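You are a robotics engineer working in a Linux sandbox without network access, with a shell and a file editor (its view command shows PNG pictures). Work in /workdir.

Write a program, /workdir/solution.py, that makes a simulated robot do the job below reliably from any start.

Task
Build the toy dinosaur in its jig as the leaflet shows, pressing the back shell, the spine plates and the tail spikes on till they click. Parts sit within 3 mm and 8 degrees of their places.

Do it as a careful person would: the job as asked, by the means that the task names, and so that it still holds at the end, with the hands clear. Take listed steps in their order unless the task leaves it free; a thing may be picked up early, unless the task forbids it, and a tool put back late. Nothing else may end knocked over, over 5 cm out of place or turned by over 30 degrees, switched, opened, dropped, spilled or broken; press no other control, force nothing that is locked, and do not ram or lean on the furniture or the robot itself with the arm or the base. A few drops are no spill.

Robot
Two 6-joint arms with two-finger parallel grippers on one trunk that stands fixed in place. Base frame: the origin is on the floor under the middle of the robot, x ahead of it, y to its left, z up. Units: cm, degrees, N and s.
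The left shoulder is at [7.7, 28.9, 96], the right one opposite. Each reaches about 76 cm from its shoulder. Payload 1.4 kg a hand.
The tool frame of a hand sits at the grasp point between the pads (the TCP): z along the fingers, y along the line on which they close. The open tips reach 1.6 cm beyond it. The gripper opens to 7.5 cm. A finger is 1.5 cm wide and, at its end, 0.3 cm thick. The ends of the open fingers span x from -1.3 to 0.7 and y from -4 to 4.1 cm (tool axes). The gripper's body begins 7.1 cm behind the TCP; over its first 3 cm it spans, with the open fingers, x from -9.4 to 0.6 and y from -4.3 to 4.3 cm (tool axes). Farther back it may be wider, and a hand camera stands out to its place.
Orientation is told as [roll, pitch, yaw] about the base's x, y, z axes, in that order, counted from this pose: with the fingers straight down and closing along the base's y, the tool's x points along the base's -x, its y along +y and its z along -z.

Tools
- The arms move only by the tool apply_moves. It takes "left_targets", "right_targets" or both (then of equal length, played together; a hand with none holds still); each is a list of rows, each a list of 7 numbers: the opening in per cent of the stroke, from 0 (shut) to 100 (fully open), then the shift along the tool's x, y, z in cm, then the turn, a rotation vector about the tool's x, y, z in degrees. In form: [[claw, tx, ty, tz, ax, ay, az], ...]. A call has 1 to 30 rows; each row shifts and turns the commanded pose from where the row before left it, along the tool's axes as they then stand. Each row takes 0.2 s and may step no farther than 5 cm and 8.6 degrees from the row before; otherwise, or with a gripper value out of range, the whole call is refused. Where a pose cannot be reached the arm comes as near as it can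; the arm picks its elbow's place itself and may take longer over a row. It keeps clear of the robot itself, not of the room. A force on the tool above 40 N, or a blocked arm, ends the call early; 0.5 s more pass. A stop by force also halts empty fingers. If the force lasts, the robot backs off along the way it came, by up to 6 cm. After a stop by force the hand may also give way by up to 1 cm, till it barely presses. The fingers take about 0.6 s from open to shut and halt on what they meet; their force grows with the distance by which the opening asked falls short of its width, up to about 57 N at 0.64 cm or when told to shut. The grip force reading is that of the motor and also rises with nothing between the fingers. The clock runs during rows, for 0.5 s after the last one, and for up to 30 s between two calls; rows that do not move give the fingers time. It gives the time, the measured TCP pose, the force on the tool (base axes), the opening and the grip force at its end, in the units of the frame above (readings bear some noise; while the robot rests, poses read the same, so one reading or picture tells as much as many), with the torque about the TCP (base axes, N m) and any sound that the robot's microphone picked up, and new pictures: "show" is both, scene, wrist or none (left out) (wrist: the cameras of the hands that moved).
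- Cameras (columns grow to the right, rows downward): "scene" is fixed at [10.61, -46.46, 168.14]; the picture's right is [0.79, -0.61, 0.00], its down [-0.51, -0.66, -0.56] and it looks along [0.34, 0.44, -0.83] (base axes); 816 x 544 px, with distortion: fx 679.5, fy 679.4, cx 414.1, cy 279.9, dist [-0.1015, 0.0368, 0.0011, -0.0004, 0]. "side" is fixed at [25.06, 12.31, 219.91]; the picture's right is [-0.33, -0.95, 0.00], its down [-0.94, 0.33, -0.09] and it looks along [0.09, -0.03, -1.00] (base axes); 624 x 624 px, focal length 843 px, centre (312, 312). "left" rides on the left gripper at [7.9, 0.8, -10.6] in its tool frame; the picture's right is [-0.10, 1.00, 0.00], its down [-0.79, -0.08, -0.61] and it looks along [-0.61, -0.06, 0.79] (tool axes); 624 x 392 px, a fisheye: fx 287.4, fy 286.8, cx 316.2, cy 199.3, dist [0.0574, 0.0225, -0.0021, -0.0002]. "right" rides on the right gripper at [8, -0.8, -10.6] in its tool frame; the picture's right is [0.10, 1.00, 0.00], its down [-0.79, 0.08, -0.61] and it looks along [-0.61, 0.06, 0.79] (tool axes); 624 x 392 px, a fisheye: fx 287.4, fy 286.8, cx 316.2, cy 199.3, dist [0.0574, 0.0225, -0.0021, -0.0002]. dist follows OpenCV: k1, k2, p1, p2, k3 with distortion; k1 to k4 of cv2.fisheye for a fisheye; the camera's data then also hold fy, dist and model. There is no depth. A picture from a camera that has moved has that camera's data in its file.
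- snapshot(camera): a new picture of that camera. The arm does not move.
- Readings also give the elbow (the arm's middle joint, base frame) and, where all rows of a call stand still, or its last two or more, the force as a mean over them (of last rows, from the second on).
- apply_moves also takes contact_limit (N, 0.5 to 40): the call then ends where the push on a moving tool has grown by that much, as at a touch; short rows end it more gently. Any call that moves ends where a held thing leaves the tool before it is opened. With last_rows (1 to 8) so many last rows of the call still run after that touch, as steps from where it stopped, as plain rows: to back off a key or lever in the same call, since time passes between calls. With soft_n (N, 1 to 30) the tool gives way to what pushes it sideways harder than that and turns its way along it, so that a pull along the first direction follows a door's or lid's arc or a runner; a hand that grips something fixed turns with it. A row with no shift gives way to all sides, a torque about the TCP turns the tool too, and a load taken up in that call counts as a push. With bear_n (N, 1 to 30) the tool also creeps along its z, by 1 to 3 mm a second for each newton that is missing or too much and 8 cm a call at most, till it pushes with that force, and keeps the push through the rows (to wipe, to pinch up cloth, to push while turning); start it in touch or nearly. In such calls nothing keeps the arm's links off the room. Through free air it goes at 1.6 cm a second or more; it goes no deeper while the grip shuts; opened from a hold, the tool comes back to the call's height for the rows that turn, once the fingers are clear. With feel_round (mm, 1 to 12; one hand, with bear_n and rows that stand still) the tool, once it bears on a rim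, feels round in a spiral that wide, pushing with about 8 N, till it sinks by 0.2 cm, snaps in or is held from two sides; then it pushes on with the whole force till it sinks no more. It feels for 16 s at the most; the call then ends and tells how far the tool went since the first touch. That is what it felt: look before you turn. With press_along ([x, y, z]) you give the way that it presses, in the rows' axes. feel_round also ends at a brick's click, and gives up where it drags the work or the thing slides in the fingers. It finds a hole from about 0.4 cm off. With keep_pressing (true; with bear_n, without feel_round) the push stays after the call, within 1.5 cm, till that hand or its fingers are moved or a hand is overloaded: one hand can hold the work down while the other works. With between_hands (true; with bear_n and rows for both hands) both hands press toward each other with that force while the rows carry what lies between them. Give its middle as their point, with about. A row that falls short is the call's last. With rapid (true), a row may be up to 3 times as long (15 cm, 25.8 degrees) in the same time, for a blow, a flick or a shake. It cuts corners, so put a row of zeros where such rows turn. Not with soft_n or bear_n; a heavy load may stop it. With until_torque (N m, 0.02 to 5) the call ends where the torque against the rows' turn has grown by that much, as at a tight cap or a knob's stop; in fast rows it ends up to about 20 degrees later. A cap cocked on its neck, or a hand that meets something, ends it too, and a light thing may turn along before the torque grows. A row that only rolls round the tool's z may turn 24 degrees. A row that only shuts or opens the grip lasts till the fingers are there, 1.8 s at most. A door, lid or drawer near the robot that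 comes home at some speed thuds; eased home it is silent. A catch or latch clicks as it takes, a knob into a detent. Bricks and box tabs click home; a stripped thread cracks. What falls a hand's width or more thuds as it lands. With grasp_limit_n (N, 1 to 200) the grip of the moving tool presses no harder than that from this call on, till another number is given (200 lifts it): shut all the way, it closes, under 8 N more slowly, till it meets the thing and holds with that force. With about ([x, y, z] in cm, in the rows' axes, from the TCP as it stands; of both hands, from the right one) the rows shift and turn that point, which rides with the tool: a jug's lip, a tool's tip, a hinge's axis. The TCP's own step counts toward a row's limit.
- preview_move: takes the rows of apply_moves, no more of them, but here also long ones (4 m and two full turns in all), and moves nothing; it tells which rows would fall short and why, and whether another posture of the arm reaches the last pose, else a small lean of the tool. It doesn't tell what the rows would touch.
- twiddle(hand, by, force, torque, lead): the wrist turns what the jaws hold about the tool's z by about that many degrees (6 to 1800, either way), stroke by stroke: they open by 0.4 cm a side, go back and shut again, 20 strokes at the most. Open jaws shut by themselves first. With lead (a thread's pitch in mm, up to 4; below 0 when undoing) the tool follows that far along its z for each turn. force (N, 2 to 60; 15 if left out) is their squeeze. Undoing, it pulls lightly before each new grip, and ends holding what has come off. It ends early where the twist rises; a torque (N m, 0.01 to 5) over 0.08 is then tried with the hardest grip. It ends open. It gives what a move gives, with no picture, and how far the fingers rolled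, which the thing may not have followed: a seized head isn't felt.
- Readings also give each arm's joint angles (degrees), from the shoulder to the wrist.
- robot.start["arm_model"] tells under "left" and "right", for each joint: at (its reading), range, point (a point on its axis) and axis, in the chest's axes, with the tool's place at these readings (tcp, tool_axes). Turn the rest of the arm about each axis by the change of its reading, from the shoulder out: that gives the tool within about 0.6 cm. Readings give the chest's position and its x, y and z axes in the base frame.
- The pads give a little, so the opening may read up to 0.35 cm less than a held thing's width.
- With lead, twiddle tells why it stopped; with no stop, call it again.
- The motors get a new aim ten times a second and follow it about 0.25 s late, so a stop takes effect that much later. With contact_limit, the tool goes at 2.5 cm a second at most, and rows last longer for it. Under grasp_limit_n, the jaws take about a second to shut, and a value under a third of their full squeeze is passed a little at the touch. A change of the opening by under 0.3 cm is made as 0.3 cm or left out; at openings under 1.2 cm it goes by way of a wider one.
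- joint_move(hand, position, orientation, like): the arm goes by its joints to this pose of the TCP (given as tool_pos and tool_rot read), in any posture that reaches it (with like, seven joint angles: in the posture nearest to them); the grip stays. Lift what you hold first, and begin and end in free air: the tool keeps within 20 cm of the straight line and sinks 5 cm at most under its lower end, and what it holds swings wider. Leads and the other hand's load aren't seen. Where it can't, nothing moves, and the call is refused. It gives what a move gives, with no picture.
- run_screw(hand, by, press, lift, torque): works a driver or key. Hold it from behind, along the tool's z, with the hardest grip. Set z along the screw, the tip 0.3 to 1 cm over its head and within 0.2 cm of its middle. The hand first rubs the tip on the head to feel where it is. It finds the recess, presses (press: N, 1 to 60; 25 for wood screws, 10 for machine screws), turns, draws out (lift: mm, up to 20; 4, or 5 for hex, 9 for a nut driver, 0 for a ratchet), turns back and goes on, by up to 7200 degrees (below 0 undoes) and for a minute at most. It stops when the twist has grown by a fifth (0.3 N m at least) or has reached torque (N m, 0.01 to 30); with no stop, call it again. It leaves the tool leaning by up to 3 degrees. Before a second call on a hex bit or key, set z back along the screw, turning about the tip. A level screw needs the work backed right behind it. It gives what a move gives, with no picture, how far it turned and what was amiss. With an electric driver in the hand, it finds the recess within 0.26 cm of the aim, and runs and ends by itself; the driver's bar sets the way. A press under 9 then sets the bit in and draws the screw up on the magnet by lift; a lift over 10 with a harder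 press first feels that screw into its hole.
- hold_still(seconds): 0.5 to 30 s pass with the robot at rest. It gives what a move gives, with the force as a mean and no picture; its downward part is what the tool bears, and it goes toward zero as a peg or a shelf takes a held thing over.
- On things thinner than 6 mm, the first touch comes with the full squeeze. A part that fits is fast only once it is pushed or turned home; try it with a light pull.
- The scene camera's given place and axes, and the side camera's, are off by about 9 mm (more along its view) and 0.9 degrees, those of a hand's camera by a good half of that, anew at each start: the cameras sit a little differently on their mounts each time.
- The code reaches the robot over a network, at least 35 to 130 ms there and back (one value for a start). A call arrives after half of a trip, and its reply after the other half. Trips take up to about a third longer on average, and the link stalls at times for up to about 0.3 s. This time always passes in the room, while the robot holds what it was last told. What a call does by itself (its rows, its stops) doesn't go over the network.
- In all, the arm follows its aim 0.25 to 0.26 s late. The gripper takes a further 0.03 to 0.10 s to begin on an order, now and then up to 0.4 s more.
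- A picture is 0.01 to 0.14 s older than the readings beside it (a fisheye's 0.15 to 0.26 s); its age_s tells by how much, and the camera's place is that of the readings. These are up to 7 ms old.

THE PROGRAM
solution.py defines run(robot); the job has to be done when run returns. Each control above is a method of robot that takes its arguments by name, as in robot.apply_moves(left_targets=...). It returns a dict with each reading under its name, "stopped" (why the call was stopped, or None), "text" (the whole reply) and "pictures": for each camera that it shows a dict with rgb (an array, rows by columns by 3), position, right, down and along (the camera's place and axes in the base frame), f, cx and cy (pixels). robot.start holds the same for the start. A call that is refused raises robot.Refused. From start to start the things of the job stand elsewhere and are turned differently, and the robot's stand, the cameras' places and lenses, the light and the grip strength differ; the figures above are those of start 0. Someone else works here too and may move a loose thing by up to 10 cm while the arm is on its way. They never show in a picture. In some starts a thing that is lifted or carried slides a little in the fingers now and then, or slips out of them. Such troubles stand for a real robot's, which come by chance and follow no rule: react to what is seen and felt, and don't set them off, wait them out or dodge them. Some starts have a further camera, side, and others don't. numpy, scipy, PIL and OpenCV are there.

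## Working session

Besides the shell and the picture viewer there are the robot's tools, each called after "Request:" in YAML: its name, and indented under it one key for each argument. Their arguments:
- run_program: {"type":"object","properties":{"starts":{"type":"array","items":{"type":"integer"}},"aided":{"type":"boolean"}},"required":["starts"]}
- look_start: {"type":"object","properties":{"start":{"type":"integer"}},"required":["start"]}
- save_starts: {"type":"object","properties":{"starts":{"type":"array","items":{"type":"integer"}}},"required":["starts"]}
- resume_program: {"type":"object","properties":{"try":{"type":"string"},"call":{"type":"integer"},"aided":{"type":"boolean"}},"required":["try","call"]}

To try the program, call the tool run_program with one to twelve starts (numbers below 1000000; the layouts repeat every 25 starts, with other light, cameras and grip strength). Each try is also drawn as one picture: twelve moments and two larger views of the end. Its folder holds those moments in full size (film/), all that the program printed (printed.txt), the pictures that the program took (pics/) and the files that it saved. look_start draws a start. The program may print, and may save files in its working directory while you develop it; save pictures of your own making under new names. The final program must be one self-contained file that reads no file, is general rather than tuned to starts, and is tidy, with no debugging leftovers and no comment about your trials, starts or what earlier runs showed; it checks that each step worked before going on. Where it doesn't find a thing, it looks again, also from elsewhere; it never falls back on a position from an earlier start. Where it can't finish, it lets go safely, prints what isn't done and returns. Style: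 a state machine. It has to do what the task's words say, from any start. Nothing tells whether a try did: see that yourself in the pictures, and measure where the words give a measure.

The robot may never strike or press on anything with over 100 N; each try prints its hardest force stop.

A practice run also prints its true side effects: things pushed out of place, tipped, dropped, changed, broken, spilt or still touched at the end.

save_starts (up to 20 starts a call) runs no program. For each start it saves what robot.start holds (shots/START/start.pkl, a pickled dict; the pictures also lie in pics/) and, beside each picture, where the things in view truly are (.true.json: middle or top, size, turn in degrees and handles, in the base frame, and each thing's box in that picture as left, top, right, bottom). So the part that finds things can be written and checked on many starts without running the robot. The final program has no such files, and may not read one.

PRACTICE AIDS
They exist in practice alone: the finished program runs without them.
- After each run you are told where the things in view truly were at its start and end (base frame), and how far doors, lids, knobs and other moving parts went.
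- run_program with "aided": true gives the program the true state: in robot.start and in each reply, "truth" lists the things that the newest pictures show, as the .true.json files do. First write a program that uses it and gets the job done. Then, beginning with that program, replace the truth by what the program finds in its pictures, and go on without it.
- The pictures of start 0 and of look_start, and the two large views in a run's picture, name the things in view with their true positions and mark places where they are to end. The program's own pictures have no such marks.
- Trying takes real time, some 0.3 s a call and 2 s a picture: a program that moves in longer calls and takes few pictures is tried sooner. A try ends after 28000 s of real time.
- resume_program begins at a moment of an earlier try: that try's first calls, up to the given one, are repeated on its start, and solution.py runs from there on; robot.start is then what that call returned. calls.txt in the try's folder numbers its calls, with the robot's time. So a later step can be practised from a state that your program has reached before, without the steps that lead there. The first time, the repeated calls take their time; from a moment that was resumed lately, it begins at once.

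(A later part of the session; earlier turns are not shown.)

```bash
cd /workdir && cat src/a_geometry.py src/b0_paints.py src/b2_leaflet.py src/c_fitting.py
```

```text
"""Builds the toy dinosaur in its jig.

Units are cm, degrees, N and s; poses are 4 x 4 matrices. The "world" frame has
its origin on the mat under the jig's cradle, and the head end of the jig at +y.
"""
import collections
import functools
import itertools
import re

import cv2
import numpy as np
from scipy import ndimage
from scipy.spatial import ConvexHull


# ---------------------------------------------------------------- geometry

X, Y, Z = np.eye(3)
DOWN = np.diag([-1.0, 1, -1, 1])


def unit(v):
    v = np.asarray(v, float)
    return v / np.maximum(np.linalg.norm(v, axis=-1, keepdims=True), 1e-12)


def length(v):
    return float(np.linalg.norm(v))


def rotation(vector):
    """The matrix of a rotation vector given in degrees."""
    return cv2.Rodrigues(np.radians(np.asarray(vector, float)))[0]


def rotation_vector(rot):
    """The rotation vector of a matrix, in degrees."""
    axis = np.array([rot[2, 1] - rot[1, 2], rot[0, 2] - rot[2, 0], rot[1, 0] - rot[0, 1]]) / 2
    sine, cosine = length(axis), (np.trace(rot) - 1) / 2
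    if sine < 1e-4 and cosine < 0:
        return np.degrees(cv2.Rodrigues(np.ascontiguousarray(rot))[0].ravel())
    return axis * np.degrees(np.arctan2(sine, cosine)) / max(sine, 1e-12)


def pose(position=(0, 0, 0), rot=None):
    out = np.eye(4)
    out[:3, 3] = position
    if rot is not None:
        out[:3, :3] = rot
    return out


def turned(vector):
    return pose(rot=rotation(vector))


def inverse(frame):
    return np.linalg.inv(frame)


def carry(frame, points):
    """The points moved by a frame, or by each of several frames."""
    shift = frame[:3, 3] if frame.ndim == 2 else frame[:, None, :3, 3]
    return np.asarray(points, float) @ frame[..., :3, :3].swapaxes(-1, -2) + shift


def shifted(frame, shift):
    return pose(shift) @ frame


def twisted(frame, twist, pivot):
    """The frame shifted by twist[:3] and turned by twist[3:] about a world point."""
    rot = rotation(twist[3:])
    return pose(pivot + twist[:3] + rot @ (frame[:3, 3] - pivot), rot @ frame[:3, :3])


def twist_between(start, end, point=(0, 0, 0)):
    """Shift of a point riding on the frame, and turn, from start to end in world axes."""
    return np.r_[carry(end, point) - carry(start, point),
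                 rotation_vector(end[:3, :3] @ start[:3, :3].T)]


def blend(start, end, share):
    return twisted(start, twist_between(start, end) * share, start[:3, 3])


def angle_between(a, b):
    return float(np.degrees(np.arccos(np.clip(unit(a) @ unit(b), -1, 1))))


def turn_onto(a, b):
    """The least turn that lays one direction onto another."""
    axis = np.cross(a, b)
    return angle_between(a, b) * unit(axis if length(axis) > 1e-9 else np.cross(a, (0.6, 0.8, 0)))


def heading(vector):
    return float(np.degrees(np.arctan2(vector[1], vector[0])))


def stiffness(shift, turn, axes=None):
    """The weight matrix of a pose known to these spreads (cm, degrees) along given axes."""
    spread = np.r_[np.broadcast_to(shift, 3), np.broadcast_to(turn, 3)]
    basis = np.kron(np.eye(2), np.eye(3) if axes is None else axes)
    return basis @ np.diag(spread ** -2.0) @ basis.T


class Shape:
    """A union of painted convex pieces. Rims are outlines of faces that border on a hollow."""

    def __init__(self, pieces, rims=()):
        vertices, planes, edges, sides, paints = [], [], [], [], []
        for points, paint in pieces:
            hull = ConvexHull(points)
            first = sum(map(len, vertices))
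            face, corner = np.nonzero(hull.neighbors > np.arange(len(hull.simplices))[:, None])
            normals = hull.equations[np.c_[face, hull.neighbors[face, corner]], :3]
            bent = (normals[:, 0] * normals[:, 1]).sum(1) < 1 - 1e-9
            ends = hull.simplices[face[:, None], (corner[:, None] + [1, 2]) % 3]
            edges.append(ends[bent] + first)
            sides.append(normals[bent])
            paints.append(np.full(bent.sum(), paint))
            planes.append(np.unique(hull.equations.round(6), axis=0))
            vertices.append(np.asarray(points, float))
        self.paints = np.array([paint for _, paint in pieces])
        self.centres = np.array([(v.min(0) + v.max(0)) / 2 for v in vertices])
        self.radii = np.array([np.linalg.norm(v - c, axis=1).max()
                               for v, c in zip(vertices, self.centres)])
        most = max(map(len, planes))
        self.planes = np.array([np.resize(p, (most, 4)) for p in planes], np.float32)
        self.corners, self.breaks = np.vstack(vertices), np.cumsum([len(v) for v in vertices[:-1]], dtype=int)
        self.bounds = np.array([self.corners.min(0), self.corners.max(0)])
        self.centre = self.bounds.mean(0)
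        self.radius = np.linalg.norm(self.corners - self.centre, axis=1).max()
        solid_edges = sum(map(len, edges))
        for line, normal in rims:
            line = np.asarray(line, float)
            index = np.arange(len(line) - 1) + sum(map(len, vertices))
            away = unit(np.cross(np.diff(line, axis=0), normal))
            edges.append(np.c_[index, index + 1])
            sides.append(np.stack([np.broadcast_to(normal, away.shape), away], 1))
            paints.append(np.full(len(index), pieces[0][1]))
            vertices.append(line)
        self.vertices, self.edges = np.vstack(vertices), np.vstack(edges)
        self.sides, self.edge_paints = np.vstack(sides), np.concatenate(paints)
        self.is_rim = np.arange(len(self.edges)) >= solid_edges

    def skin(self):
        """Points along the edges, a few millimetres apart."""
        points = np.vstack([np.linspace(a, b, int(length(b - a) / 0.4) + 2)
                            for a, b in self.vertices[self.edges[~self.is_rim]]])
        points = points[np.argsort(-np.linalg.norm(points - self.centre, axis=1))]
        return points[np.unique((points * 12 / np.sqrt(8 * self.radius)).round(), axis=0, return_index=True)[1]]

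    def first_hit(self, eye, rays):
        """Distance to, and paint of, what each unit ray from the eye meets first."""
        depth, paint = np.full(len(rays), np.inf), np.full(len(rays), -1)
        to_centre = self.centres - eye
        ahead = rays @ to_centre.T
        spare = (to_centre ** 2).sum(1) - self.radii ** 2
        ray, piece = np.nonzero((spare < 0) | (ahead > 0) & (ahead ** 2 > spare))
        if len(ray):
            height = (self.planes[..., :3] @ eye + self.planes[..., 3]).astype(np.float32)[piece]
            slope = (self.planes[piece, :, :3] @ rays[ray, :, None].astype(np.float32))[..., 0]
            cross = -height / np.where(slope == 0, 1e-9, slope)
            enter = np.where(slope < 0, cross, -np.inf).max(1)
            leave = np.where(slope >= 0, cross, np.inf).min(1)
            hit = np.nonzero((enter < leave) & (enter > 0))[0]
            hit = hit[np.argsort(-enter[hit])]
            depth[ray[hit]], paint[ray[hit]] = enter[hit], self.paints[piece[hit]]
        return depth, paint

    def clearance(self, points, limit):
        """A lower bound of each point's distance from the shape, cut off at the limit."""
        out = np.full(len(points), float(limit))
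        apart = ((points[:, None] - self.centres) ** 2).sum(2)
        point, piece = np.nonzero(apart < (self.radii + limit) ** 2)
        if len(point):
            planes = self.planes[piece]
            height = (planes[..., :3] @ points[point, :, None].astype(np.float32))[..., 0]
            np.minimum.at(out, point, (height + planes[..., 3]).max(1))
        return out


class Body:
    """A shape at a pose. Fitting moves it about its pivot, held by its prior."""

    def __init__(self, shape, frame, name=""):
        self.shape, self.pose, self.name = shape, frame, name
        self.pivot = shape.centre
        self.prior = None

    @property
    def centre(self):
        return carry(self.pose, self.shape.centre)


# ---------------------------------------------------------------- colours

MAT, BLUE, WHITE, GREEN, TEAL, CREAM, YELLOW, ORANGE, RED, DARK, GLARE = range(11)
# Per paint, the corners of the region of log(red / green), log(blue / green) that it shows in any light.
PAINT_REGIONS = [
    [(0.15, -0.17), (0.21, -0.22), (0.23, -0.3), (0.17, -0.26)], [(-0.18, 0.23), (-0.15, 0.13), (-0.05, 0.08)],
    [(-0.03, 0.03), (0.05, -0.08), (0, -0.05)], [(-0.2, -0.17), (-0.55, -0.42), (-0.75, -0.75), (-0.11, -0.42)],
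    [(-0.2, -0.02), (-0.8, -0.11), (-0.8, -0.17), (-0.22, -0.13)], [(-0.01, -0.12), (0.05, -0.5), (0.16, -0.47)],
    [(0.11, -0.5), (0.15, -0.5), (0.19, -1.45), (0.13, -1.45)], [(0.32, -0.26), (0.48, -0.42), (0.6, -1), (0.48, -0.8)],
    [(0.35, -0.02), (1.15, -0.04), (1.15, -0.16)], [(-0.04, 0.06), (0.05, -0.06), (0, 0)]]
MAT_CHROMA = np.array([0.2, -0.24])


def chroma(rgb):
    logs = np.log(np.maximum(rgb, 0) + 10.0)
    return logs[..., ::2] - logs[..., 1:2]


def chroma_cells(values):
    return np.clip(np.asarray(values) * 100 + 150.5, 0, 300).astype(np.int32)


def make_paint_table(regions):
    table = []
    for corners in regions:
        outside = cv2.fillConvexPoly(np.ones((301, 301), np.uint8), cv2.convexHull(chroma_cells(corners)), 0)
        table.append(np.exp(-0.5 * (ndimage.distance_transform_edt(outside.T) / 4.5) ** 2))
    return np.array(table, np.float32)


PAINT_TABLE = make_paint_table(PAINT_REGIONS)
SHEEN_TABLE = make_paint_table([corners + [(0.03, 0)] * (paint in (GREEN, TEAL)) for paint, corners in enumerate(PAINT_REGIONS)])
LIKELIEST_PAINT = np.where(PAINT_TABLE.max(0) > 0.1, PAINT_TABLE.argmax(0), -1).astype(np.int8)


def glare(rgb):
    """How nearly colours are burnt out, as white and cream can be, from 0 to 1."""
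    return np.clip((np.minimum(rgb[..., 0], rgb[..., 1]) - 228) / 14, 0, 1) * (rgb[..., 2] > 190)


def paint_match(rgb, paint, sheen=0.0):
    """How well colours suit a paint, from 0 to 1. Glossy paint turns grey where it is seen aslant."""
    cells = chroma_cells(chroma(rgb))
    match = PAINT_TABLE[paint, cells[..., 0], cells[..., 1]]
    if sheen:
        match = np.maximum(match, sheen * SHEEN_TABLE[paint, cells[..., 0], cells[..., 1]] * (rgb.mean(-1) < 150))
    match = np.maximum(match, glare(rgb) * ((paint == WHITE) | (paint == CREAM)))
    return np.where(paint == DARK, match * np.clip((135 - rgb.mean(-1)) / 40, 0, 1), match)


# ---------------------------------------------------------------- what the leaflet shows

# Per kind of part, how it goes home: the point of it that has to be steered, the heights over its seat at
# which it meets a rim, the height at which it is clear of everything there, and by how much it stands off
# along its own x in between.
Entry = collections.namedtuple("Entry", "key gates clear aside")
ENTRIES = {"belly": Entry((0, 0, -2), (0.6,), 1.5, 0), "leg": Entry((-0.3, 0, 4.35), (1.15,), 4.9, 0.6),
           "head": Entry((-0.3, 0, 1.05), (1.4,), 1.7, 0.5), "tail": Entry((-0.3, 0, 1.05), (1.4,), 1.7, 0.5),
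           "back": Entry((0, 0, -0.6), (0.95, 0.62), 2.0, 0), "spike": Entry((0, 0, -0.63), (0.65,), 0.63, 0),
           **{kind: Entry((0, 0, -0.7), (0.72,), 0.7, 0) for kind in PLATES}}


class Site:
    """A place for a part: on the bench, or on the part that sits in another site."""

    def __init__(self, name, kind, host, position, yaw=0, snaps=False):
        self.name, self.kind, self.host, self.snaps = name, kind, host, snaps
        self.local = pose(position, rotation(Z * yaw))
        self.part, self.done = None, False

    @property
    def pose(self):
        if self.host is None:
            return self.local
        return (self.host.pose if self.host.part is None else self.host.part.pose) @ self.local

    def takes(self, kind):
        """Whether a part of this kind can be put here now. Any plate stands in any slot."""
        fits = kind == self.kind or kind in PLATES and self.kind in (None, *PLATES)
        return fits and self.part is None and (self.host is None or self.host.done)


def make_steps():
    """The leaflet's steps, each a list of sites that may be filled in any order."""
    small, medium, large = PLATES
    belly = Site("belly shell", "belly", None, (0, 0, 5.87), 90)
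    legs = [Site("leg", "leg", belly, (x, 2.75 * side, -4.87), 90 * side) for x in (3.2, -3.2) for side in (1, -1)]
    head = Site("head", "head", belly, (6.85, 0, -1.67))
    tail = Site("tail", "tail", belly, (-6.85, 0, -1.67), 180)
    back = Site("back shell", "back", belly, (0, 0, 0), snaps=True)
    ridge = [Site(kind + " on the back", kind, back, (x, 0, z), snaps=True)
             for (x, z), kind in zip(BACK_SLOTS, (small, medium, large, medium, small))]
    ends = [Site(f"{kind} on the {host.name}", kind, host, (x, 0, z), snaps=True)
            for (x, z), kind, host in zip([NECK_SLOT, *TAIL_SLOTS], (small, medium, small), (head, tail, tail))]
    spikes = [Site("tail spike", "spike", tail, hole, snaps=True) for hole in CLUB_HOLES]
    return [[belly], legs, [head, tail], [back], ridge, ends, spikes]


def make_rack_slots():
    return [Site("rack", None, None, (x, -25.76 - 5 * k, 1.2), 90) for x in (5, 10.5) for k in range(4)]


# ---------------------------------------------------------------- pictures and fitting

LENS_CIRCLE = 345
EDGE_SWELL = 0.3
MODEL_ERROR = 0.02


class View:
    """One picture of a hand camera, with the camera's pose in the world."""

    def __init__(self, picture, frame, balance=(0.0, 0.0)):
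        rgb = picture["rgb"].astype(np.float32)
        balanced = (rgb + 10) * np.exp(-np.insert(balance, 1, 0.0)).astype(np.float32) - 10
        self.image = balanced + np.maximum(rgb - balanced, 0) * np.clip((rgb - 225) / 30, 0, 1)
        self.focal = np.array([picture["f"], picture.get("fy", picture["f"])])
        self.middle = np.array([picture["cx"], picture["cy"]])
        self.bend = np.r_[picture["dist"][3::-1], 1.0]
        self.size = np.array(self.image.shape[1::-1])
        self.pose = frame
        self.pivot = np.array([0.0, 0.0, 13.0])
        self.prior = None
        self.riders = []

    @property
    def eye(self):
        return self.pose[:3, 3]

    @property
    def blockers(self):
        """The bodies that ride with the camera, placed in the world."""
        return [Body(rider.shape, self.pose @ rider.pose) for rider in self.riders]

    def project(self, points):
        local = (points - self.eye) @ self.pose[:3, :3]
        across = np.maximum(np.hypot(local[..., 0], local[..., 1]), 1e-9)
        angle = np.minimum(np.arctan2(across, local[..., 2]), 1.5)
        scale = angle * np.polyval(self.bend, angle ** 2) / across
        return local[..., :2] * scale[..., None] * self.focal + self.middle

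    def rays(self, pixels):
        flat = (np.asarray(pixels, float) - self.middle) / self.focal
        radius = np.maximum(np.linalg.norm(flat, axis=-1, keepdims=True), 1e-9)
        angle = radius
        for _ in range(8):
            angle = radius / np.polyval(self.bend, angle ** 2)
        return np.concatenate([flat / radius * np.sin(angle), np.cos(angle)], -1) @ self.pose[:3, :3].T

    def on_level(self, pixels, height):
        rays = self.rays(pixels)
        return self.eye + rays * ((height - self.eye[2]) / np.minimum(rays[..., 2:], -1e-3))

    def contains(self, pixels, margin=4):
        inside = ((pixels > margin) & (pixels < self.size - 1 - margin)).all(-1)
        return inside & (np.linalg.norm(pixels - self.size / 2, axis=-1) < LENS_CIRCLE - margin)

    def faces(self, body, within=55):
        return length(body.centre - self.eye) < within and self.contains(self.project(body.centre), -15)

    def sample(self, pixels):
        pixels = pixels.astype(np.float32)
        return cv2.remap(self.image, pixels[..., 0], pixels[..., 1], cv2.INTER_LINEAR,
                         borderMode=cv2.BORDER_REPLICATE)

    def covered_by(self, bodies):
        """The pixels that the bodies' silhouettes cover."""
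        canvas = np.zeros(self.image.shape[:2], np.uint8)
        for body in bodies:
            fill_silhouette(canvas, body.shape, self.project(carry(body.pose, body.shape.corners)))
        return canvas

    def open_pixels(self):
        """The pixels that neither the hand nor the lens's rim hides."""
        pixels = np.mgrid[:self.size[0], :self.size[1]].T
        return self.contains(pixels, 1) & (cv2.dilate(self.covered_by(self.blockers), np.ones((7, 7))) == 0)

    def paints(self):
        """The likeliest paint of each pixel, or -1."""
        smooth = cv2.GaussianBlur(self.image, (0, 0), 0.6)
        cells = chroma_cells(chroma(smooth))
        return np.where(glare(smooth) > 0.5, GLARE, LIKELIEST_PAINT[cells[..., 0], cells[..., 1]])


def fill_silhouette(canvas, shape, pixels):
    for piece in np.split((np.clip(pixels, -3000, 3000) * 8).astype(np.int32), shape.breaks):
        cv2.fillConvexPoly(canvas, cv2.convexHull(piece), 1, shift=3)
    return canvas


def first_hit(bodies, eye, rays):
    """Distance, paint and index of the body that each ray meets first."""
    depth, paint, which = np.full(len(rays), np.inf), np.full(len(rays), -1), np.full(len(rays), -1)
    for index, body in enumerate(bodies):
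        to_centre = body.centre - eye
        ahead, spare = rays @ to_centre, to_centre @ to_centre - body.shape.radius ** 2
        near = np.nonzero((spare < 0) | (ahead > 0) & (ahead ** 2 > spare))[0]
        if len(near):
            met, colour = body.shape.first_hit(carry(inverse(body.pose), eye), rays[near] @ body.pose[:3, :3])
            first = met < depth[near]
            near = near[first]
            depth[near], paint[near], which[near] = met[first], colour[first], index
    return depth, paint, which


class Outline:
    """The points of a body's contour that a view should show, and the edges found near them."""

    def __init__(self, view, body, scene, most=400):
        self.view, self.body, shape = view, body, body.shape
        eye = carry(inverse(body.pose), view.eye)
        start, end = shape.vertices[shape.edges[:, 0]], shape.vertices[shape.edges[:, 1]]
        facing = ((eye - start)[:, None] * shape.sides).sum(2) > 0
        edge = np.nonzero(np.where(shape.is_rim, facing[:, 0], facing[:, 0] != facing[:, 1]))[0]
        start, end = start[edge], end[edge]
        spans = np.cumsum(np.linalg.norm(unit(start - eye) - unit(end - eye), axis=1)) * view.focal[0]
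        self.spacing = max(1.5, spans[-1] / (3 * most))
        marks = np.arange(self.spacing / 2, spans[-1], self.spacing)
        slot = np.searchsorted(spans, marks)
        share = 1 - (spans[slot] - marks) / np.diff(spans, prepend=0)[slot]
        edge, along = edge[slot], (end - start)[slot]
        points = start[slot] + along * share[:, None]
        rim = shape.is_rim[edge]
        outward = unit(np.cross(along, points - eye))
        hint = np.where(rim[:, None], shape.sides[edge, 1], shape.sides[edge].sum(1))
        outward *= np.sign((outward * hint).sum(1))[:, None]
        outward = outward @ body.pose[:3, :3].T

        world = carry(body.pose, points)
        keep = np.nonzero(view.contains(view.project(world)))[0]
        keep = keep[self._visible(world[keep], outward[keep], rim[keep], shape.edge_paints[edge[keep]], scene)]
        if len(keep) > most:
            self.spacing *= len(keep) / most
            keep = keep[np.linspace(0, len(keep) - 1, most).astype(int)]
        self.points, self.edge, self.share, self.rim = points[keep], edge[keep], share[keep], rim[keep]
        self.paint = shape.edge_paints[self.edge]
        self.pixels = view.project(world[keep])
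        tangent = unit(view.project(world[keep] + 0.01 * unit(along[keep]) @ body.pose[:3, :3].T) - self.pixels)
        normals = tangent[:, ::-1] * [1, -1]
        push = view.project(world[keep] + 0.01 * outward[keep]) - self.pixels
        self.normals = normals * np.sign((normals * push).sum(1))[:, None]
        self.swell = 0.0
        self.support = np.zeros(len(keep))

    def __len__(self):
        return len(self.points)

    def _visible(self, world, outward, rim, paint, scene):
        eye = self.view.eye
        distance = np.linalg.norm(world - eye, axis=1)
        pixel = distance / self.view.focal[0]
        step = outward * (np.where(rim, 0.8, 1.6) * pixel)[:, None]
        bodies = [self.body] + [b for b in scene if b is not self.body] + self.view.blockers
        hits = first_hit(bodies, eye, unit(np.vstack([world - step, world + step]) - eye))
        (near, far), (own_paint, other_paint), (owner, other) = (h.reshape(2, -1) for h in hits)
        slack = 0.12 + 6 * pixel
        clear = (owner == 0) & (own_paint == paint) & (far > distance - slack)
        return clear & np.where(rim, (near > distance - slack) & (other == 0) & (other_paint == paint),
                                (other_paint != paint) & (near > distance - 3 * slack))

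    def search(self, reach):
        """Finds the likeliest edges within reach (pixels) along each normal."""
        step = 0.5 if reach <= 8 else 1.0
        gap = int(round(2 / step))
        offsets = np.arange(-reach - 3, reach + 3.01, step)
        line = self.pixels[:, None] + offsets[:, None] * self.normals[:, None]
        side = (self.normals[:, ::-1] * [1, -1])[:, None]
        profile = sum(self.view.sample(line + k * side) for k in (-1, 0, 1)) / 3
        slope = ndimage.gaussian_filter1d(profile, 0.8 / step, axis=1, order=1) / step
        inner, outer = np.roll(profile, gap, 1), np.roll(profile, -gap, 1)
        grey = slope.mean(2)
        strength = np.sqrt(0.5 * grey ** 2 + 2 * ((slope - grey[..., None]) ** 2).sum(2))
        contrast = strength / ((inner + outer).mean(2) / 2 + 25)
        within, beyond = paint_match(inner, self.paint[:, None], 0.6), paint_match(outer, self.paint[:, None])
        score = contrast ** 2 / (contrast ** 2 + 0.03 ** 2) * np.where(
            self.rim[:, None], within * (grey < 0), within * (1 - 0.8 * beyond))
        before, after = np.roll(strength, 1, 1), np.roll(strength, -1, 1)
        score *= (strength > before) & (strength >= after) & (np.abs(offsets) <= reach)
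        score *= self.view.contains(line, 1)
        best = np.argsort(-score, axis=1)[:, :3]
        refined = offsets + step * np.clip((after - before) / np.maximum(
            4 * strength - 2 * (before + after), 1e-6), -0.5, 0.5)
        self.found = np.take_along_axis(refined, best, 1)
        self.scores = np.take_along_axis(score, best, 1)

    def equations(self, spread):
        """World points, their pixel gradients, the misses and the weights at this spread."""
        view, world = self.view, carry(self.body.pose, self.points)
        pixels = view.project(world + 1e-3 * np.vstack([np.zeros(3), np.eye(3)])[:, None])
        across = ((pixels - self.pixels) * self.normals).sum(2)
        gradient = (across[1:] - across[0]).T * 1e3
        misses = self.found - (across[0] + self.swell * ~self.rim)[:, None]
        spread = np.hypot(spread, MODEL_ERROR * np.linalg.norm(gradient, axis=1))
        odds = self.scores * np.exp(-0.5 * (misses / spread[:, None]) ** 2)
        self.support = odds.max(1)
        total = odds.sum(1) + 1e-12
        weight = total / (total + 0.15) * min(self.spacing, 8) / 8 / (0.45 * spread) ** 2
        return world, gradient, (odds * misses).sum(1) / total, weight


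def adjust(outlines, free, spread):
    """One Gauss-Newton step on the free views and bodies. Returns their joint weight matrix."""
    size = 6 * len(free)
    normal, rhs = np.eye(size + len(outlines)) * 1e-6, np.zeros(size + len(outlines))
    slots = {id(item): 6 * k for k, item in enumerate(free)}
    for k, outline in enumerate(outlines):
        world, gradient, miss, weight = outline.equations(spread)
        columns, blocks = [size + k], [~outline.rim[:, None]]
        for item, sign in ((outline.body, 1), (outline.view, -1)):
            if id(item) in slots:
                lever = np.radians(np.cross(world - carry(item.pose, item.pivot), gradient))
                columns += range(slots[id(item)], slots[id(item)] + 6)
                blocks += [sign * gradient, sign * lever]
        jacobian = np.hstack(blocks)
        normal[np.ix_(columns, columns)] += jacobian.T @ (jacobian * weight[:, None])
        rhs[columns] += jacobian.T @ (miss * weight)
        normal[size + k, size + k] += EDGE_SWELL ** -2
        rhs[size + k] -= outline.swell * EDGE_SWELL ** -2
    for k, item in enumerate(free):
        expected, weights = item.prior
        normal[6 * k:6 * k + 6, 6 * k:6 * k + 6] += weights
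        rhs[6 * k:6 * k + 6] += weights @ twist_between(item.pose, expected, item.pivot)
    step = np.linalg.solve(normal, rhs)
    for k, item in enumerate(free):
        item.pose = twisted(item.pose, step[6 * k:6 * k + 6], carry(item.pose, item.pivot))
    for k, outline in enumerate(outlines):
        outline.swell += step[size + k]
    return normal


def fit(pairs, free, scene, reaches=(10, 4), most=400):
    """Moves the free views and bodies till each (view, body) pair's contour lies on the edges."""
    for reach in reaches:
        outlines = [o for o in (Outline(view, body, scene, most) for view, body in pairs) if len(o)]
        for outline in outlines:
            outline.search(reach)
        for spread in np.geomspace(0.6 * reach, max(0.8, 0.12 * reach), 6):
            normal = adjust(outlines, free, spread)
    covariance = np.linalg.inv(normal)
    for k, item in enumerate(free):
        item.covariance = covariance[6 * k:6 * k + 6, 6 * k:6 * k + 6]
    return outlines


def support(outlines, body=None):
    """The share of the expected contour that the pictures bear out."""
    chosen = [o for o in outlines if body is None or o.body is body]
    return sum(o.support.sum() * o.spacing for o in chosen) / max(sum(len(o) * o.spacing for o in chosen), 20)


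def pan_onto(view, bodies, scene, reach):
    """Turns the view by the shift of the whole picture that puts most contour on edges."""
    outlines = [o for o in (Outline(view, body, scene, 150) for body in bodies) if len(o)]
    if not outlines:
        return
    for outline in outlines:
        outline.search(reach)
    normals, found, pixels = (np.vstack([getattr(o, key) for o in outlines]) for key in ("normals", "found", "pixels"))
    scores = np.vstack([o.scores * o.spacing for o in outlines])
    shifts = np.array(list(itertools.product(np.arange(-reach, reach + 1, 2.0), repeat=2)))
    votes = (scores * np.exp(-0.5 * ((found - (shifts @ normals.T)[..., None]) / 4) ** 2)).max(2).sum(1)
    middle = pixels.mean(0)
    turn = np.degrees(np.cross(view.rays(middle + shifts[votes.argmax()]), view.rays(middle)))
    view.pose = twisted(view.pose, np.r_[0, 0, 0, turn], view.eye)
```

```bash
cd /workdir && cat src/g_scene.py src/h_finding.py
```

```text
# ---------------------------------------------------------------- the scene

def neutral_balance(rgb):
    """The colour cast of a picture, judged by its nearly grey parts."""
    rgb = rgb[::3, ::3].reshape(-1, 3).astype(float)
    colours, cast = chroma(rgb[(rgb.mean(1) > 90) & (rgb.mean(1) < 235)]), np.zeros(2)
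    for radius in (0.2, 0.12, 0.07, 0.05):
        near = np.linalg.norm(colours - cast, axis=1) < radius
        if near.sum() > 50:
            cast = np.median(colours[near], 0)
    return cast


def rough_jig_position(pictures, bench):
    """Where the jig's origin lies in the base frame, roughly, by the colours of mat and jig."""
    cell, height = 0.5, 72.8
    ground = flat(np.mgrid[0:90:cell, -95:95:cell].reshape(2, -1).T, height)
    patch = flat(np.mgrid[-22:22:cell, -54:46:cell].reshape(2, -1).T, 0)
    painted = first_hit(bench, 500 * Z, unit(patch - 500 * Z))[1].reshape(88, 200)
    score = 0
    for picture in pictures:
        view = View(picture, camera_pose(picture), neutral_balance(picture["rgb"]))
        pixels = view.project(ground).reshape(180, 380, 2)
        colours = view.sample(pixels)
        seen = view.contains(pixels) & (colours.mean(2) > 70)
        for paint, weight in ((MAT, 1), (BLUE, 3)):
            match = ((paint_match(colours, paint) - 0.3) * seen).astype(np.float32)
            score += weight * cv2.matchTemplate(match, (painted == paint) - np.float32(0.3), cv2.TM_CCORR)
    x, y = np.unravel_index(np.argmax(score), score.shape)
    return np.array([x * cell + 22, y * cell - 95 + 54, height])


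def leaflet_pose(views):
    """The pose that puts the leaflet's dark picture, seen from above, where the views show it."""
    def on_page(*rows):
        spots = np.vstack([np.linspace(*row) for row in rows])
        return np.c_[0.5 * spots[:, 1], -spots[:, 0], 0.866 * spots[:, 1]]

    dark = on_page(((1.5, 2.8), (18.7, 2.8), 8), ((1.5, 7.5), (18.7, 7.5), 8), ((-16.8, 5.9), (-4.5, 2.6), 5),
                   ((1.4, 4), (1.4, 6.5), 3), ((18.8, 4), (18.8, 6.5), 3))
    light = on_page(((1.5, 1.8), (18.7, 1.8), 8), ((1.5, 8.5), (18.7, 8.5), 8), ((-16.8, 4.4), (-6, 1.8), 5),
                    ((0.4, 4), (0.4, 6.5), 3), ((19.8, 4), (19.8, 6.5), 3))
    shades = [np.where(v.open_pixels, np.log(v.image.mean(2) + 10), np.nan).astype(np.float32) for v in views]
    best = np.array([22.0, 0, 0])
    for span in ((9, 14, 12), (1, 1.2, 2)):
        tries = best + np.array(list(itertools.product(*map(np.linspace, -np.array(span), span, (25, 31, 11)))))
        frames = np.array([pose((x, y, TABLE_Z), rotation(Z * yaw)) for x, y, yaw in tries])
        score = 0
        for view, shade in zip(views, shades):
            a, b = (cv2.remap(shade, view.project(carry(frames, points)).astype(np.float32), None,
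                              cv2.INTER_NEAREST, borderValue=np.nan) for points in (light, dark))
            score += np.nansum(np.clip(a - b, -0.5, 0.5), axis=1)
        best = tries[np.argmax(score)]
    return frames[np.argmax(score)] if score.max() > 12 else None


class Scene:
    """What is known of the table and the things on it."""

    def __init__(self):
        self.bench = make_bench()
        self.leaflet = Body(make_leaflet((4.5, 6, 0)), pose((20, -2, TABLE_Z)), "leaflet")
        self.fixtures = [self.leaflet, WALL, TRAY]
        self.parts, self.last_seen = [], []
        self.steps = make_steps()
        self.sites = [*itertools.chain(*self.steps), *make_rack_slots()]

    def bodies(self, *without):
        return [*self.bench, *self.fixtures, *(part for part in self.parts if part not in without)]

    def missing(self):
        return [kind for kind, count in COUNTS.items() if sum(part.name == kind for part in self.parts) < count]

    def overlaps(self, part):
        skin = carry(part.pose, part.shape.skin)
        return any(other.shape.clearance(carry(inverse(other.pose), skin), 0).min() < -0.35
                   for other in self.bodies(part) if other is not self.bench[1])

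    def ground(self, points):
        """The height of the table or the bench under each point."""
        eye = 2000 * Z
        rays = unit(np.atleast_2d(points) - eye)
        return np.maximum(eye[2] + rays[:, 2] * first_hit(self.bench, eye, rays)[0], TABLE_Z).round(1)

    def resting(self, part, downs=None):
        """The nearest poses in which a part lies flat, one for each level under it."""
        down = max((part.pose[:3, :3] @ unit(d) for d in downs or RESTS[part.name]), key=lambda d: -d[2])
        frame = twisted(part.pose, np.r_[0, 0, 0, turn_onto(down, -Z)], part.centre)
        skin, bottom = carry(frame, part.shape.skin), carry(frame, part.shape.corners)[:, 2].min()
        return [shifted(frame, Z * (h - bottom)) for h in np.unique(self.ground(skin[skin[:, 2] < bottom + 0.5]))]

    def nearest_rest(self, part, downs=None):
        return min(self.resting(part, downs), key=lambda frame: length(twist_between(frame, part.pose, part.pivot)[:3]))

    def measure(self, part, views, reaches=(8, 4), most=150):
        """Fits a loose part to the views. Returns how well they bear that out."""
        pairs, bodies, rests = [(v, part) for v in views if v.faces(part)], self.bodies(), self.resting(part)
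        part.prior = (blend(rests[0], rests[-1], 0.5), stiffness([1, 1, 0.5 if len(rests) > 1 else 0.2], [5, 5, 15]))
        outlines = fit(pairs, [part], bodies, reaches, most)
        part.lies_flat = False
        for rest in self.resting(part):
            twist = twist_between(part.pose, rest, part.pivot)
            if abs(twist[2]) < 0.3 and length(twist[3:]) < 3.5:
                part.prior, part.lies_flat = (rest, stiffness([1, 1, 0.015], [0.4, 0.4, 15])), True
                outlines = fit(pairs, [part], bodies, (5, 3), most)
                break
        return support(outlines)

    def locate(self, view, bodies):
        """Fits the view to the bench. Returns how well the picture bears that out."""
        pairs, start = [(view, body) for body in self.bench], view.pose
        spread = np.sqrt(np.diag(np.linalg.inv(view.prior[1])))
        if spread.max() < 0.5:
            quality = support(fit(pairs, [view], bodies, (8, 4)))
            if quality > 0.45:
                return quality
        view.pose = start
        pan_onto(view, self.bench, bodies, 50)
        return support(fit(pairs, [view], bodies, (20, 10, 5, 4)))

    def expectation(self, part):
        """The prior of a part's pose: its height and tilt follow from what it rests on."""
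        if part.site is not None:
            seat = part.site.pose
            drift = twist_between(seat, part.pose, part.pivot) * [1, 1, 0, 0, 0, 1]
            return twisted(seat, drift, carry(seat, part.pivot)), stiffness([0.12, 0.12, 0.03], 1.5)
        if part.lies_flat:
            return self.nearest_rest(part), stiffness([0.4, 0.4, 0.015], [0.4, 0.4, 5])
        return part.pose, stiffness([0.3, 0.3, 0.08], 3)

    def track(self, part, view, bodies):
        """Fits a known part to a view. A loose spike may have rolled, or tipped onto its cone."""
        starts, fits = [part.pose], []
        if part.name == "spike" and part.lies_flat:
            rests = [self.nearest_rest(part, [down]) for down in RESTS[part.name]]
            starts = [rest @ pose(Y * roll) for rest in rests for roll in (0, -0.6, 0.6)]
        for part.pose in starts:
            part.prior = self.expectation(part)
            fits.append((support(fit([(view, part)], [part], bodies, (10, 5))), part.pose, part.prior))
        part.quality, part.pose, part.prior = max(fits, key=lambda found: found[0])

    def look(self, arm, *parts):
        """Takes a picture, and corrects by it the poses of the hand and of these parts."""
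        view, bodies = arm.view(), self.bodies() + gripper(arm.partner.pose, arm.partner.width)
        view.quality = self.locate(view, bodies)
        before = [part.pose for part in parts]
        for part in parts:
            self.track(part, view, bodies)
        seen = [part for part in parts if part.quality > (0.6 if part.fixed else 0.4)]
        if seen:
            outlines = fit([(view, body) for body in self.bench + seen], [view, *seen], bodies, (4, 3))
            view.quality = support(outlines)
        for part, frame in zip(parts, before):
            part.pose = part.pose if part in seen else frame
        prior = arm.pose  # dev
        if view.quality > 0.45:
            arm.calibration.learn(view.pose @ inverse(arm.mount), view.covariance)
        view.pose = arm.pose @ arm.mount
        note(' look#%d %.2f' % (pictures(), view.quality), show(twist_between(prior, arm.pose)), *('| %s %.2f %s' % (p.name, p.quality, show(twist_between(f, p.pose, p.pivot))) for p, f in zip(parts, before)))  # dev
        return view

    def forget(self, part):
        self.last_seen.append(part.centre * [1, 1, 0])
        part.move_to(part.pose)
        self.parts.remove(part)

    def is_gone(self, view, part):
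        """Whether a view plainly shows that a part is not where it was."""
        pixels = np.argwhere(cv2.erode(view.covered_by([part]), np.ones((3, 3))) & view.open_pixels)[:, ::-1]
        if len(pixels) < 60:
            return False
        pixels = pixels[::len(pixels) // 200 + 1]
        pixels = pixels[first_hit([part, *self.bodies(part)], view.eye, view.rays(pixels))[2] == 0]
        return len(pixels) > 40 and paint_match(view.sample(pixels[None])[0], part.paint).mean() < 0.2

    def review(self, view, *without):
        """Forgets the loose parts that have been moved. Returns whether there were any."""
        gone = [part for part in self.parts
                if part not in without and not part.fixed and view.faces(part, 35) and self.is_gone(view, part)]
        for part in gone:
            note('GONE', part.name, part.centre)  # dev
            self.forget(part)
        return bool(gone)

    def balance_colours(self, arm, view):
        """Sets a camera's colour balance by the mat in one of its pictures."""
        points = flat(np.mgrid[-16:15:1.5, -46:38:1.5].reshape(2, -1).T)
        pixels = view.project(points)
        seen = view.contains(pixels) & (first_hit(self.bench + view.blockers, view.eye, unit(points - view.eye))[1] == MAT)
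        arm.balance = arm.balance + np.median(chroma(view.sample(pixels[None, seen])[0]), 0) - MAT_CHROMA


# ---------------------------------------------------------------- finding parts

class Search:
    """Explains the coloured patches in some views by the parts that are still missing."""

    def __init__(self, scene, views):
        self.scene, self.views = scene, views
        self.backdrops = {view: self.backdrop(view) for view in views}
        self.evidence = functools.cache(self.evidence)

    def backdrop(self, view):
        """Masks of where a view shows the table's working area, the white things on it, and the mat."""
        rays = view.rays(np.mgrid[1:view.size[0]:3, 1:view.size[1]:3].T.reshape(-1, 2))
        _, paint, which = first_hit([self.scene.leaflet, *self.scene.bench], view.eye, rays)
        x, y, _ = (view.eye + rays * (2 - view.eye[2]) / np.minimum(rays[:, 2:], -1e-3)).T
        x0, x1, y0, y1 = TABLE_EDGES
        masks = (x < x0) | (x > x1) | (y < y0) | (y > y1) | (which == 0), paint == WHITE, paint == MAT
        away, white, mat = (cv2.dilate(cv2.resize(np.uint8(mask).reshape(-1, (view.size[0] + 1) // 3), tuple(view.size)),
                                       np.ones((5, 5))) > 0 for mask in masks)
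        return view.open_pixels & ~away, white, mat

    def evidence(self, view, paint):
        """Per pixel: 1 if it shows the paint and no known part does, -1 if surely not, else 0."""
        area, white, mat = self.backdrops[view]
        shows = view.paints == paint
        if paint == CREAM:
            shows |= (view.paints == GLARE) & mat & ~white
        shows = cv2.morphologyEx(np.uint8(shows), cv2.MORPH_OPEN, np.ones((3, 3))) > 0
        parts = [part for part in self.scene.parts if part.pose is not None and view.faces(part, 200)]
        known = cv2.dilate(view.covered_by([part for part in parts if part.paint == paint]), np.ones((5, 5))) > 0
        hidden = white | (view.covered_by(parts) > 0) | (view.paints == GLARE)
        if paint == CREAM:
            hidden |= mat & (view.paints != MAT)
        return np.select([~area | known, shows, hidden], [0, 1, 0], -1).astype(np.float32)

    def patches(self, paint, least_area):
        """(view, pixel, area in square cm) of the unexplained patches of a paint, the plainest first."""
        found = []
        for view in self.views:
            evidence = self.evidence(view, paint)
            count, labels, stats, middles = cv2.connectedComponentsWithStats(np.uint8(evidence > 0))
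            cut = np.bincount(labels[cv2.erode(np.abs(evidence), np.ones((3, 3))) == 0], minlength=count)
            for size, middle, cut_off in list(zip(stats[:, 4], middles, cut))[1:]:
                distance = length(view.on_level(middle, 1) - view.eye)
                area = size * (distance / view.focal[0]) ** 2
                if size > 25 and distance < 50 and least_area < area < 160:
                    found.append((distance * (1 + 0.5 * cut_off / size ** 0.5), view, middle, area))
        return [patch[1:] for patch in sorted(found, key=lambda patch: patch[0])]

    def guesses(self, view, pixel, kind):
        """(score, pose) of a part's resting poses whose silhouette best fits a patch."""
        shape, ground = SHAPES[kind], self.scene.ground(view.on_level(pixel, 1))[0]
        zoom = min(1, 16 * length(view.on_level(pixel, 1) - view.eye) / (shape.radius * view.focal[0]))
        warp = np.c_[np.eye(2) * zoom, 36 - pixel * zoom]
        evidence = cv2.warpAffine(cv2.GaussianBlur(self.evidence(view, shape.paints[0]), (0, 0), 0.4 / zoom), warp, (73, 73))
        found = []
        for down in RESTS[kind]:
            lying = turned(turn_onto(down, -Z)) @ pose(-shape.centre)
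            height = ground - carry(lying, shape.corners)[:, 2].min()
            frames = np.array([turned(Z * yaw) @ lying for yaw in range(0, 360, 15)])
            silhouettes = (view.project(carry(frames, shape.corners) + view.on_level(pixel, height)) - pixel) * zoom + 23
            for frame, corners in zip(frames, silhouettes):
                inside = fill_silhouette(np.zeros((47, 47), np.float32), shape, corners)
                template = 1.7 * inside - 0.7 * cv2.dilate(inside, np.ones((5, 5)))
                _, score, _, spot = cv2.minMaxLoc(cv2.matchTemplate(evidence, template, cv2.TM_CCORR))
                centre = view.on_level(pixel + (np.array(spot) - 13) / zoom, height)
                found.append((score / np.abs(template).sum(), shifted(frame, centre)))
        return found

    def agreement(self, part):
        """How far the part's silhouette shows its paint in all the views, from -1 to 1."""
        total = weight = 0
        for view in self.views:
            if view.faces(part):
                inside = self.evidence(view, part.paint)[cv2.erode(view.covered_by([part]), np.ones((3, 3))) > 0]
                total, weight = total + inside.sum(), weight + np.abs(inside).sum() + 0.05 * len(inside)
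        return total / max(weight, 20)

    def candidates(self, view, pixel, kinds):
        """(score, part) for the likeliest explanations of a patch."""
        tried, found = [], []
        ranked = sorted(((score, kind, frame) for kind in kinds for score, frame in self.guesses(view, pixel, kind)),
                        key=lambda guess: -guess[0])
        for score, kind, frame in ranked:
            if score < max(0.25, ranked[0][0] - 0.15) or len(found) == 8:
                break
            if not any(kind == other and mismatch(kind, frame, done)[1] < 25 for other, done in tried):
                tried.append((kind, frame))
                part = Part(kind, frame)
                self.scene.measure(part, [view], (8, 4))
                quality = self.scene.measure(part, self.views, (10, 5))
                found.append((min(quality + 0.2, 1) * self.agreement(part) + 0.3 * (quality - 0.8), part))
        return found

    def seated(self):
        """Adds the parts that stand in a site, as the plates do in their rack."""
        for site in self.scene.sites:
            parts = [Part(kind, site.pose) for kind in self.scene.missing() if site.takes(kind)]
            part = max(parts, key=self.agreement, default=None)
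            if part is not None and self.agreement(part) > 0.6:
                part.move_to(site.pose, site)
                self.scene.parts.append(part)
                self.evidence.cache_clear()

    def run(self):
        """Adds the parts that are found to the scene, the surest first, and returns the loose ones."""
        self.seated()
        added, studied = [], {}
        for bar, paint in itertools.product((0.75, 0.6, 0.4), (GREEN, TEAL, YELLOW, ORANGE, RED, CREAM)):
            while kinds := [kind for kind in self.scene.missing() if SHAPES[kind].paints[0] == paint]:
                part = self.best(kinds, bar, studied)
                if part is None:
                    break
                self.scene.parts.append(part)
                self.evidence.cache_clear()
                added.append(part)
        return added

    def best(self, kinds, bar, studied):
        """A part of one of these kinds that explains some patch with a score over the bar."""
        for view, pixel, area in self.patches(SHAPES[kinds[0]].paints[0], 0.4):
            fitting = [kind for kind in kinds if 0.12 < area / SHAPES[kind].radius ** 2 < 6]
            key = view, *pixel, *fitting
            if key not in studied:
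                studied[key] = self.candidates(view, pixel, fitting) if fitting else []
            for score, part in sorted(studied[key], key=lambda candidate: -candidate[0]):
                if score > bar and self.agreement(part) > bar and not self.scene.overlaps(part):
                    part.score = score; part.rivals = [(p.name, round(s, 2)) for s, p in studied[key] if p is not part and (p.name != part.name or mismatch(p.name, p.pose, part.pose)[1] > 20)]  # dev
                    return part
        return None
```

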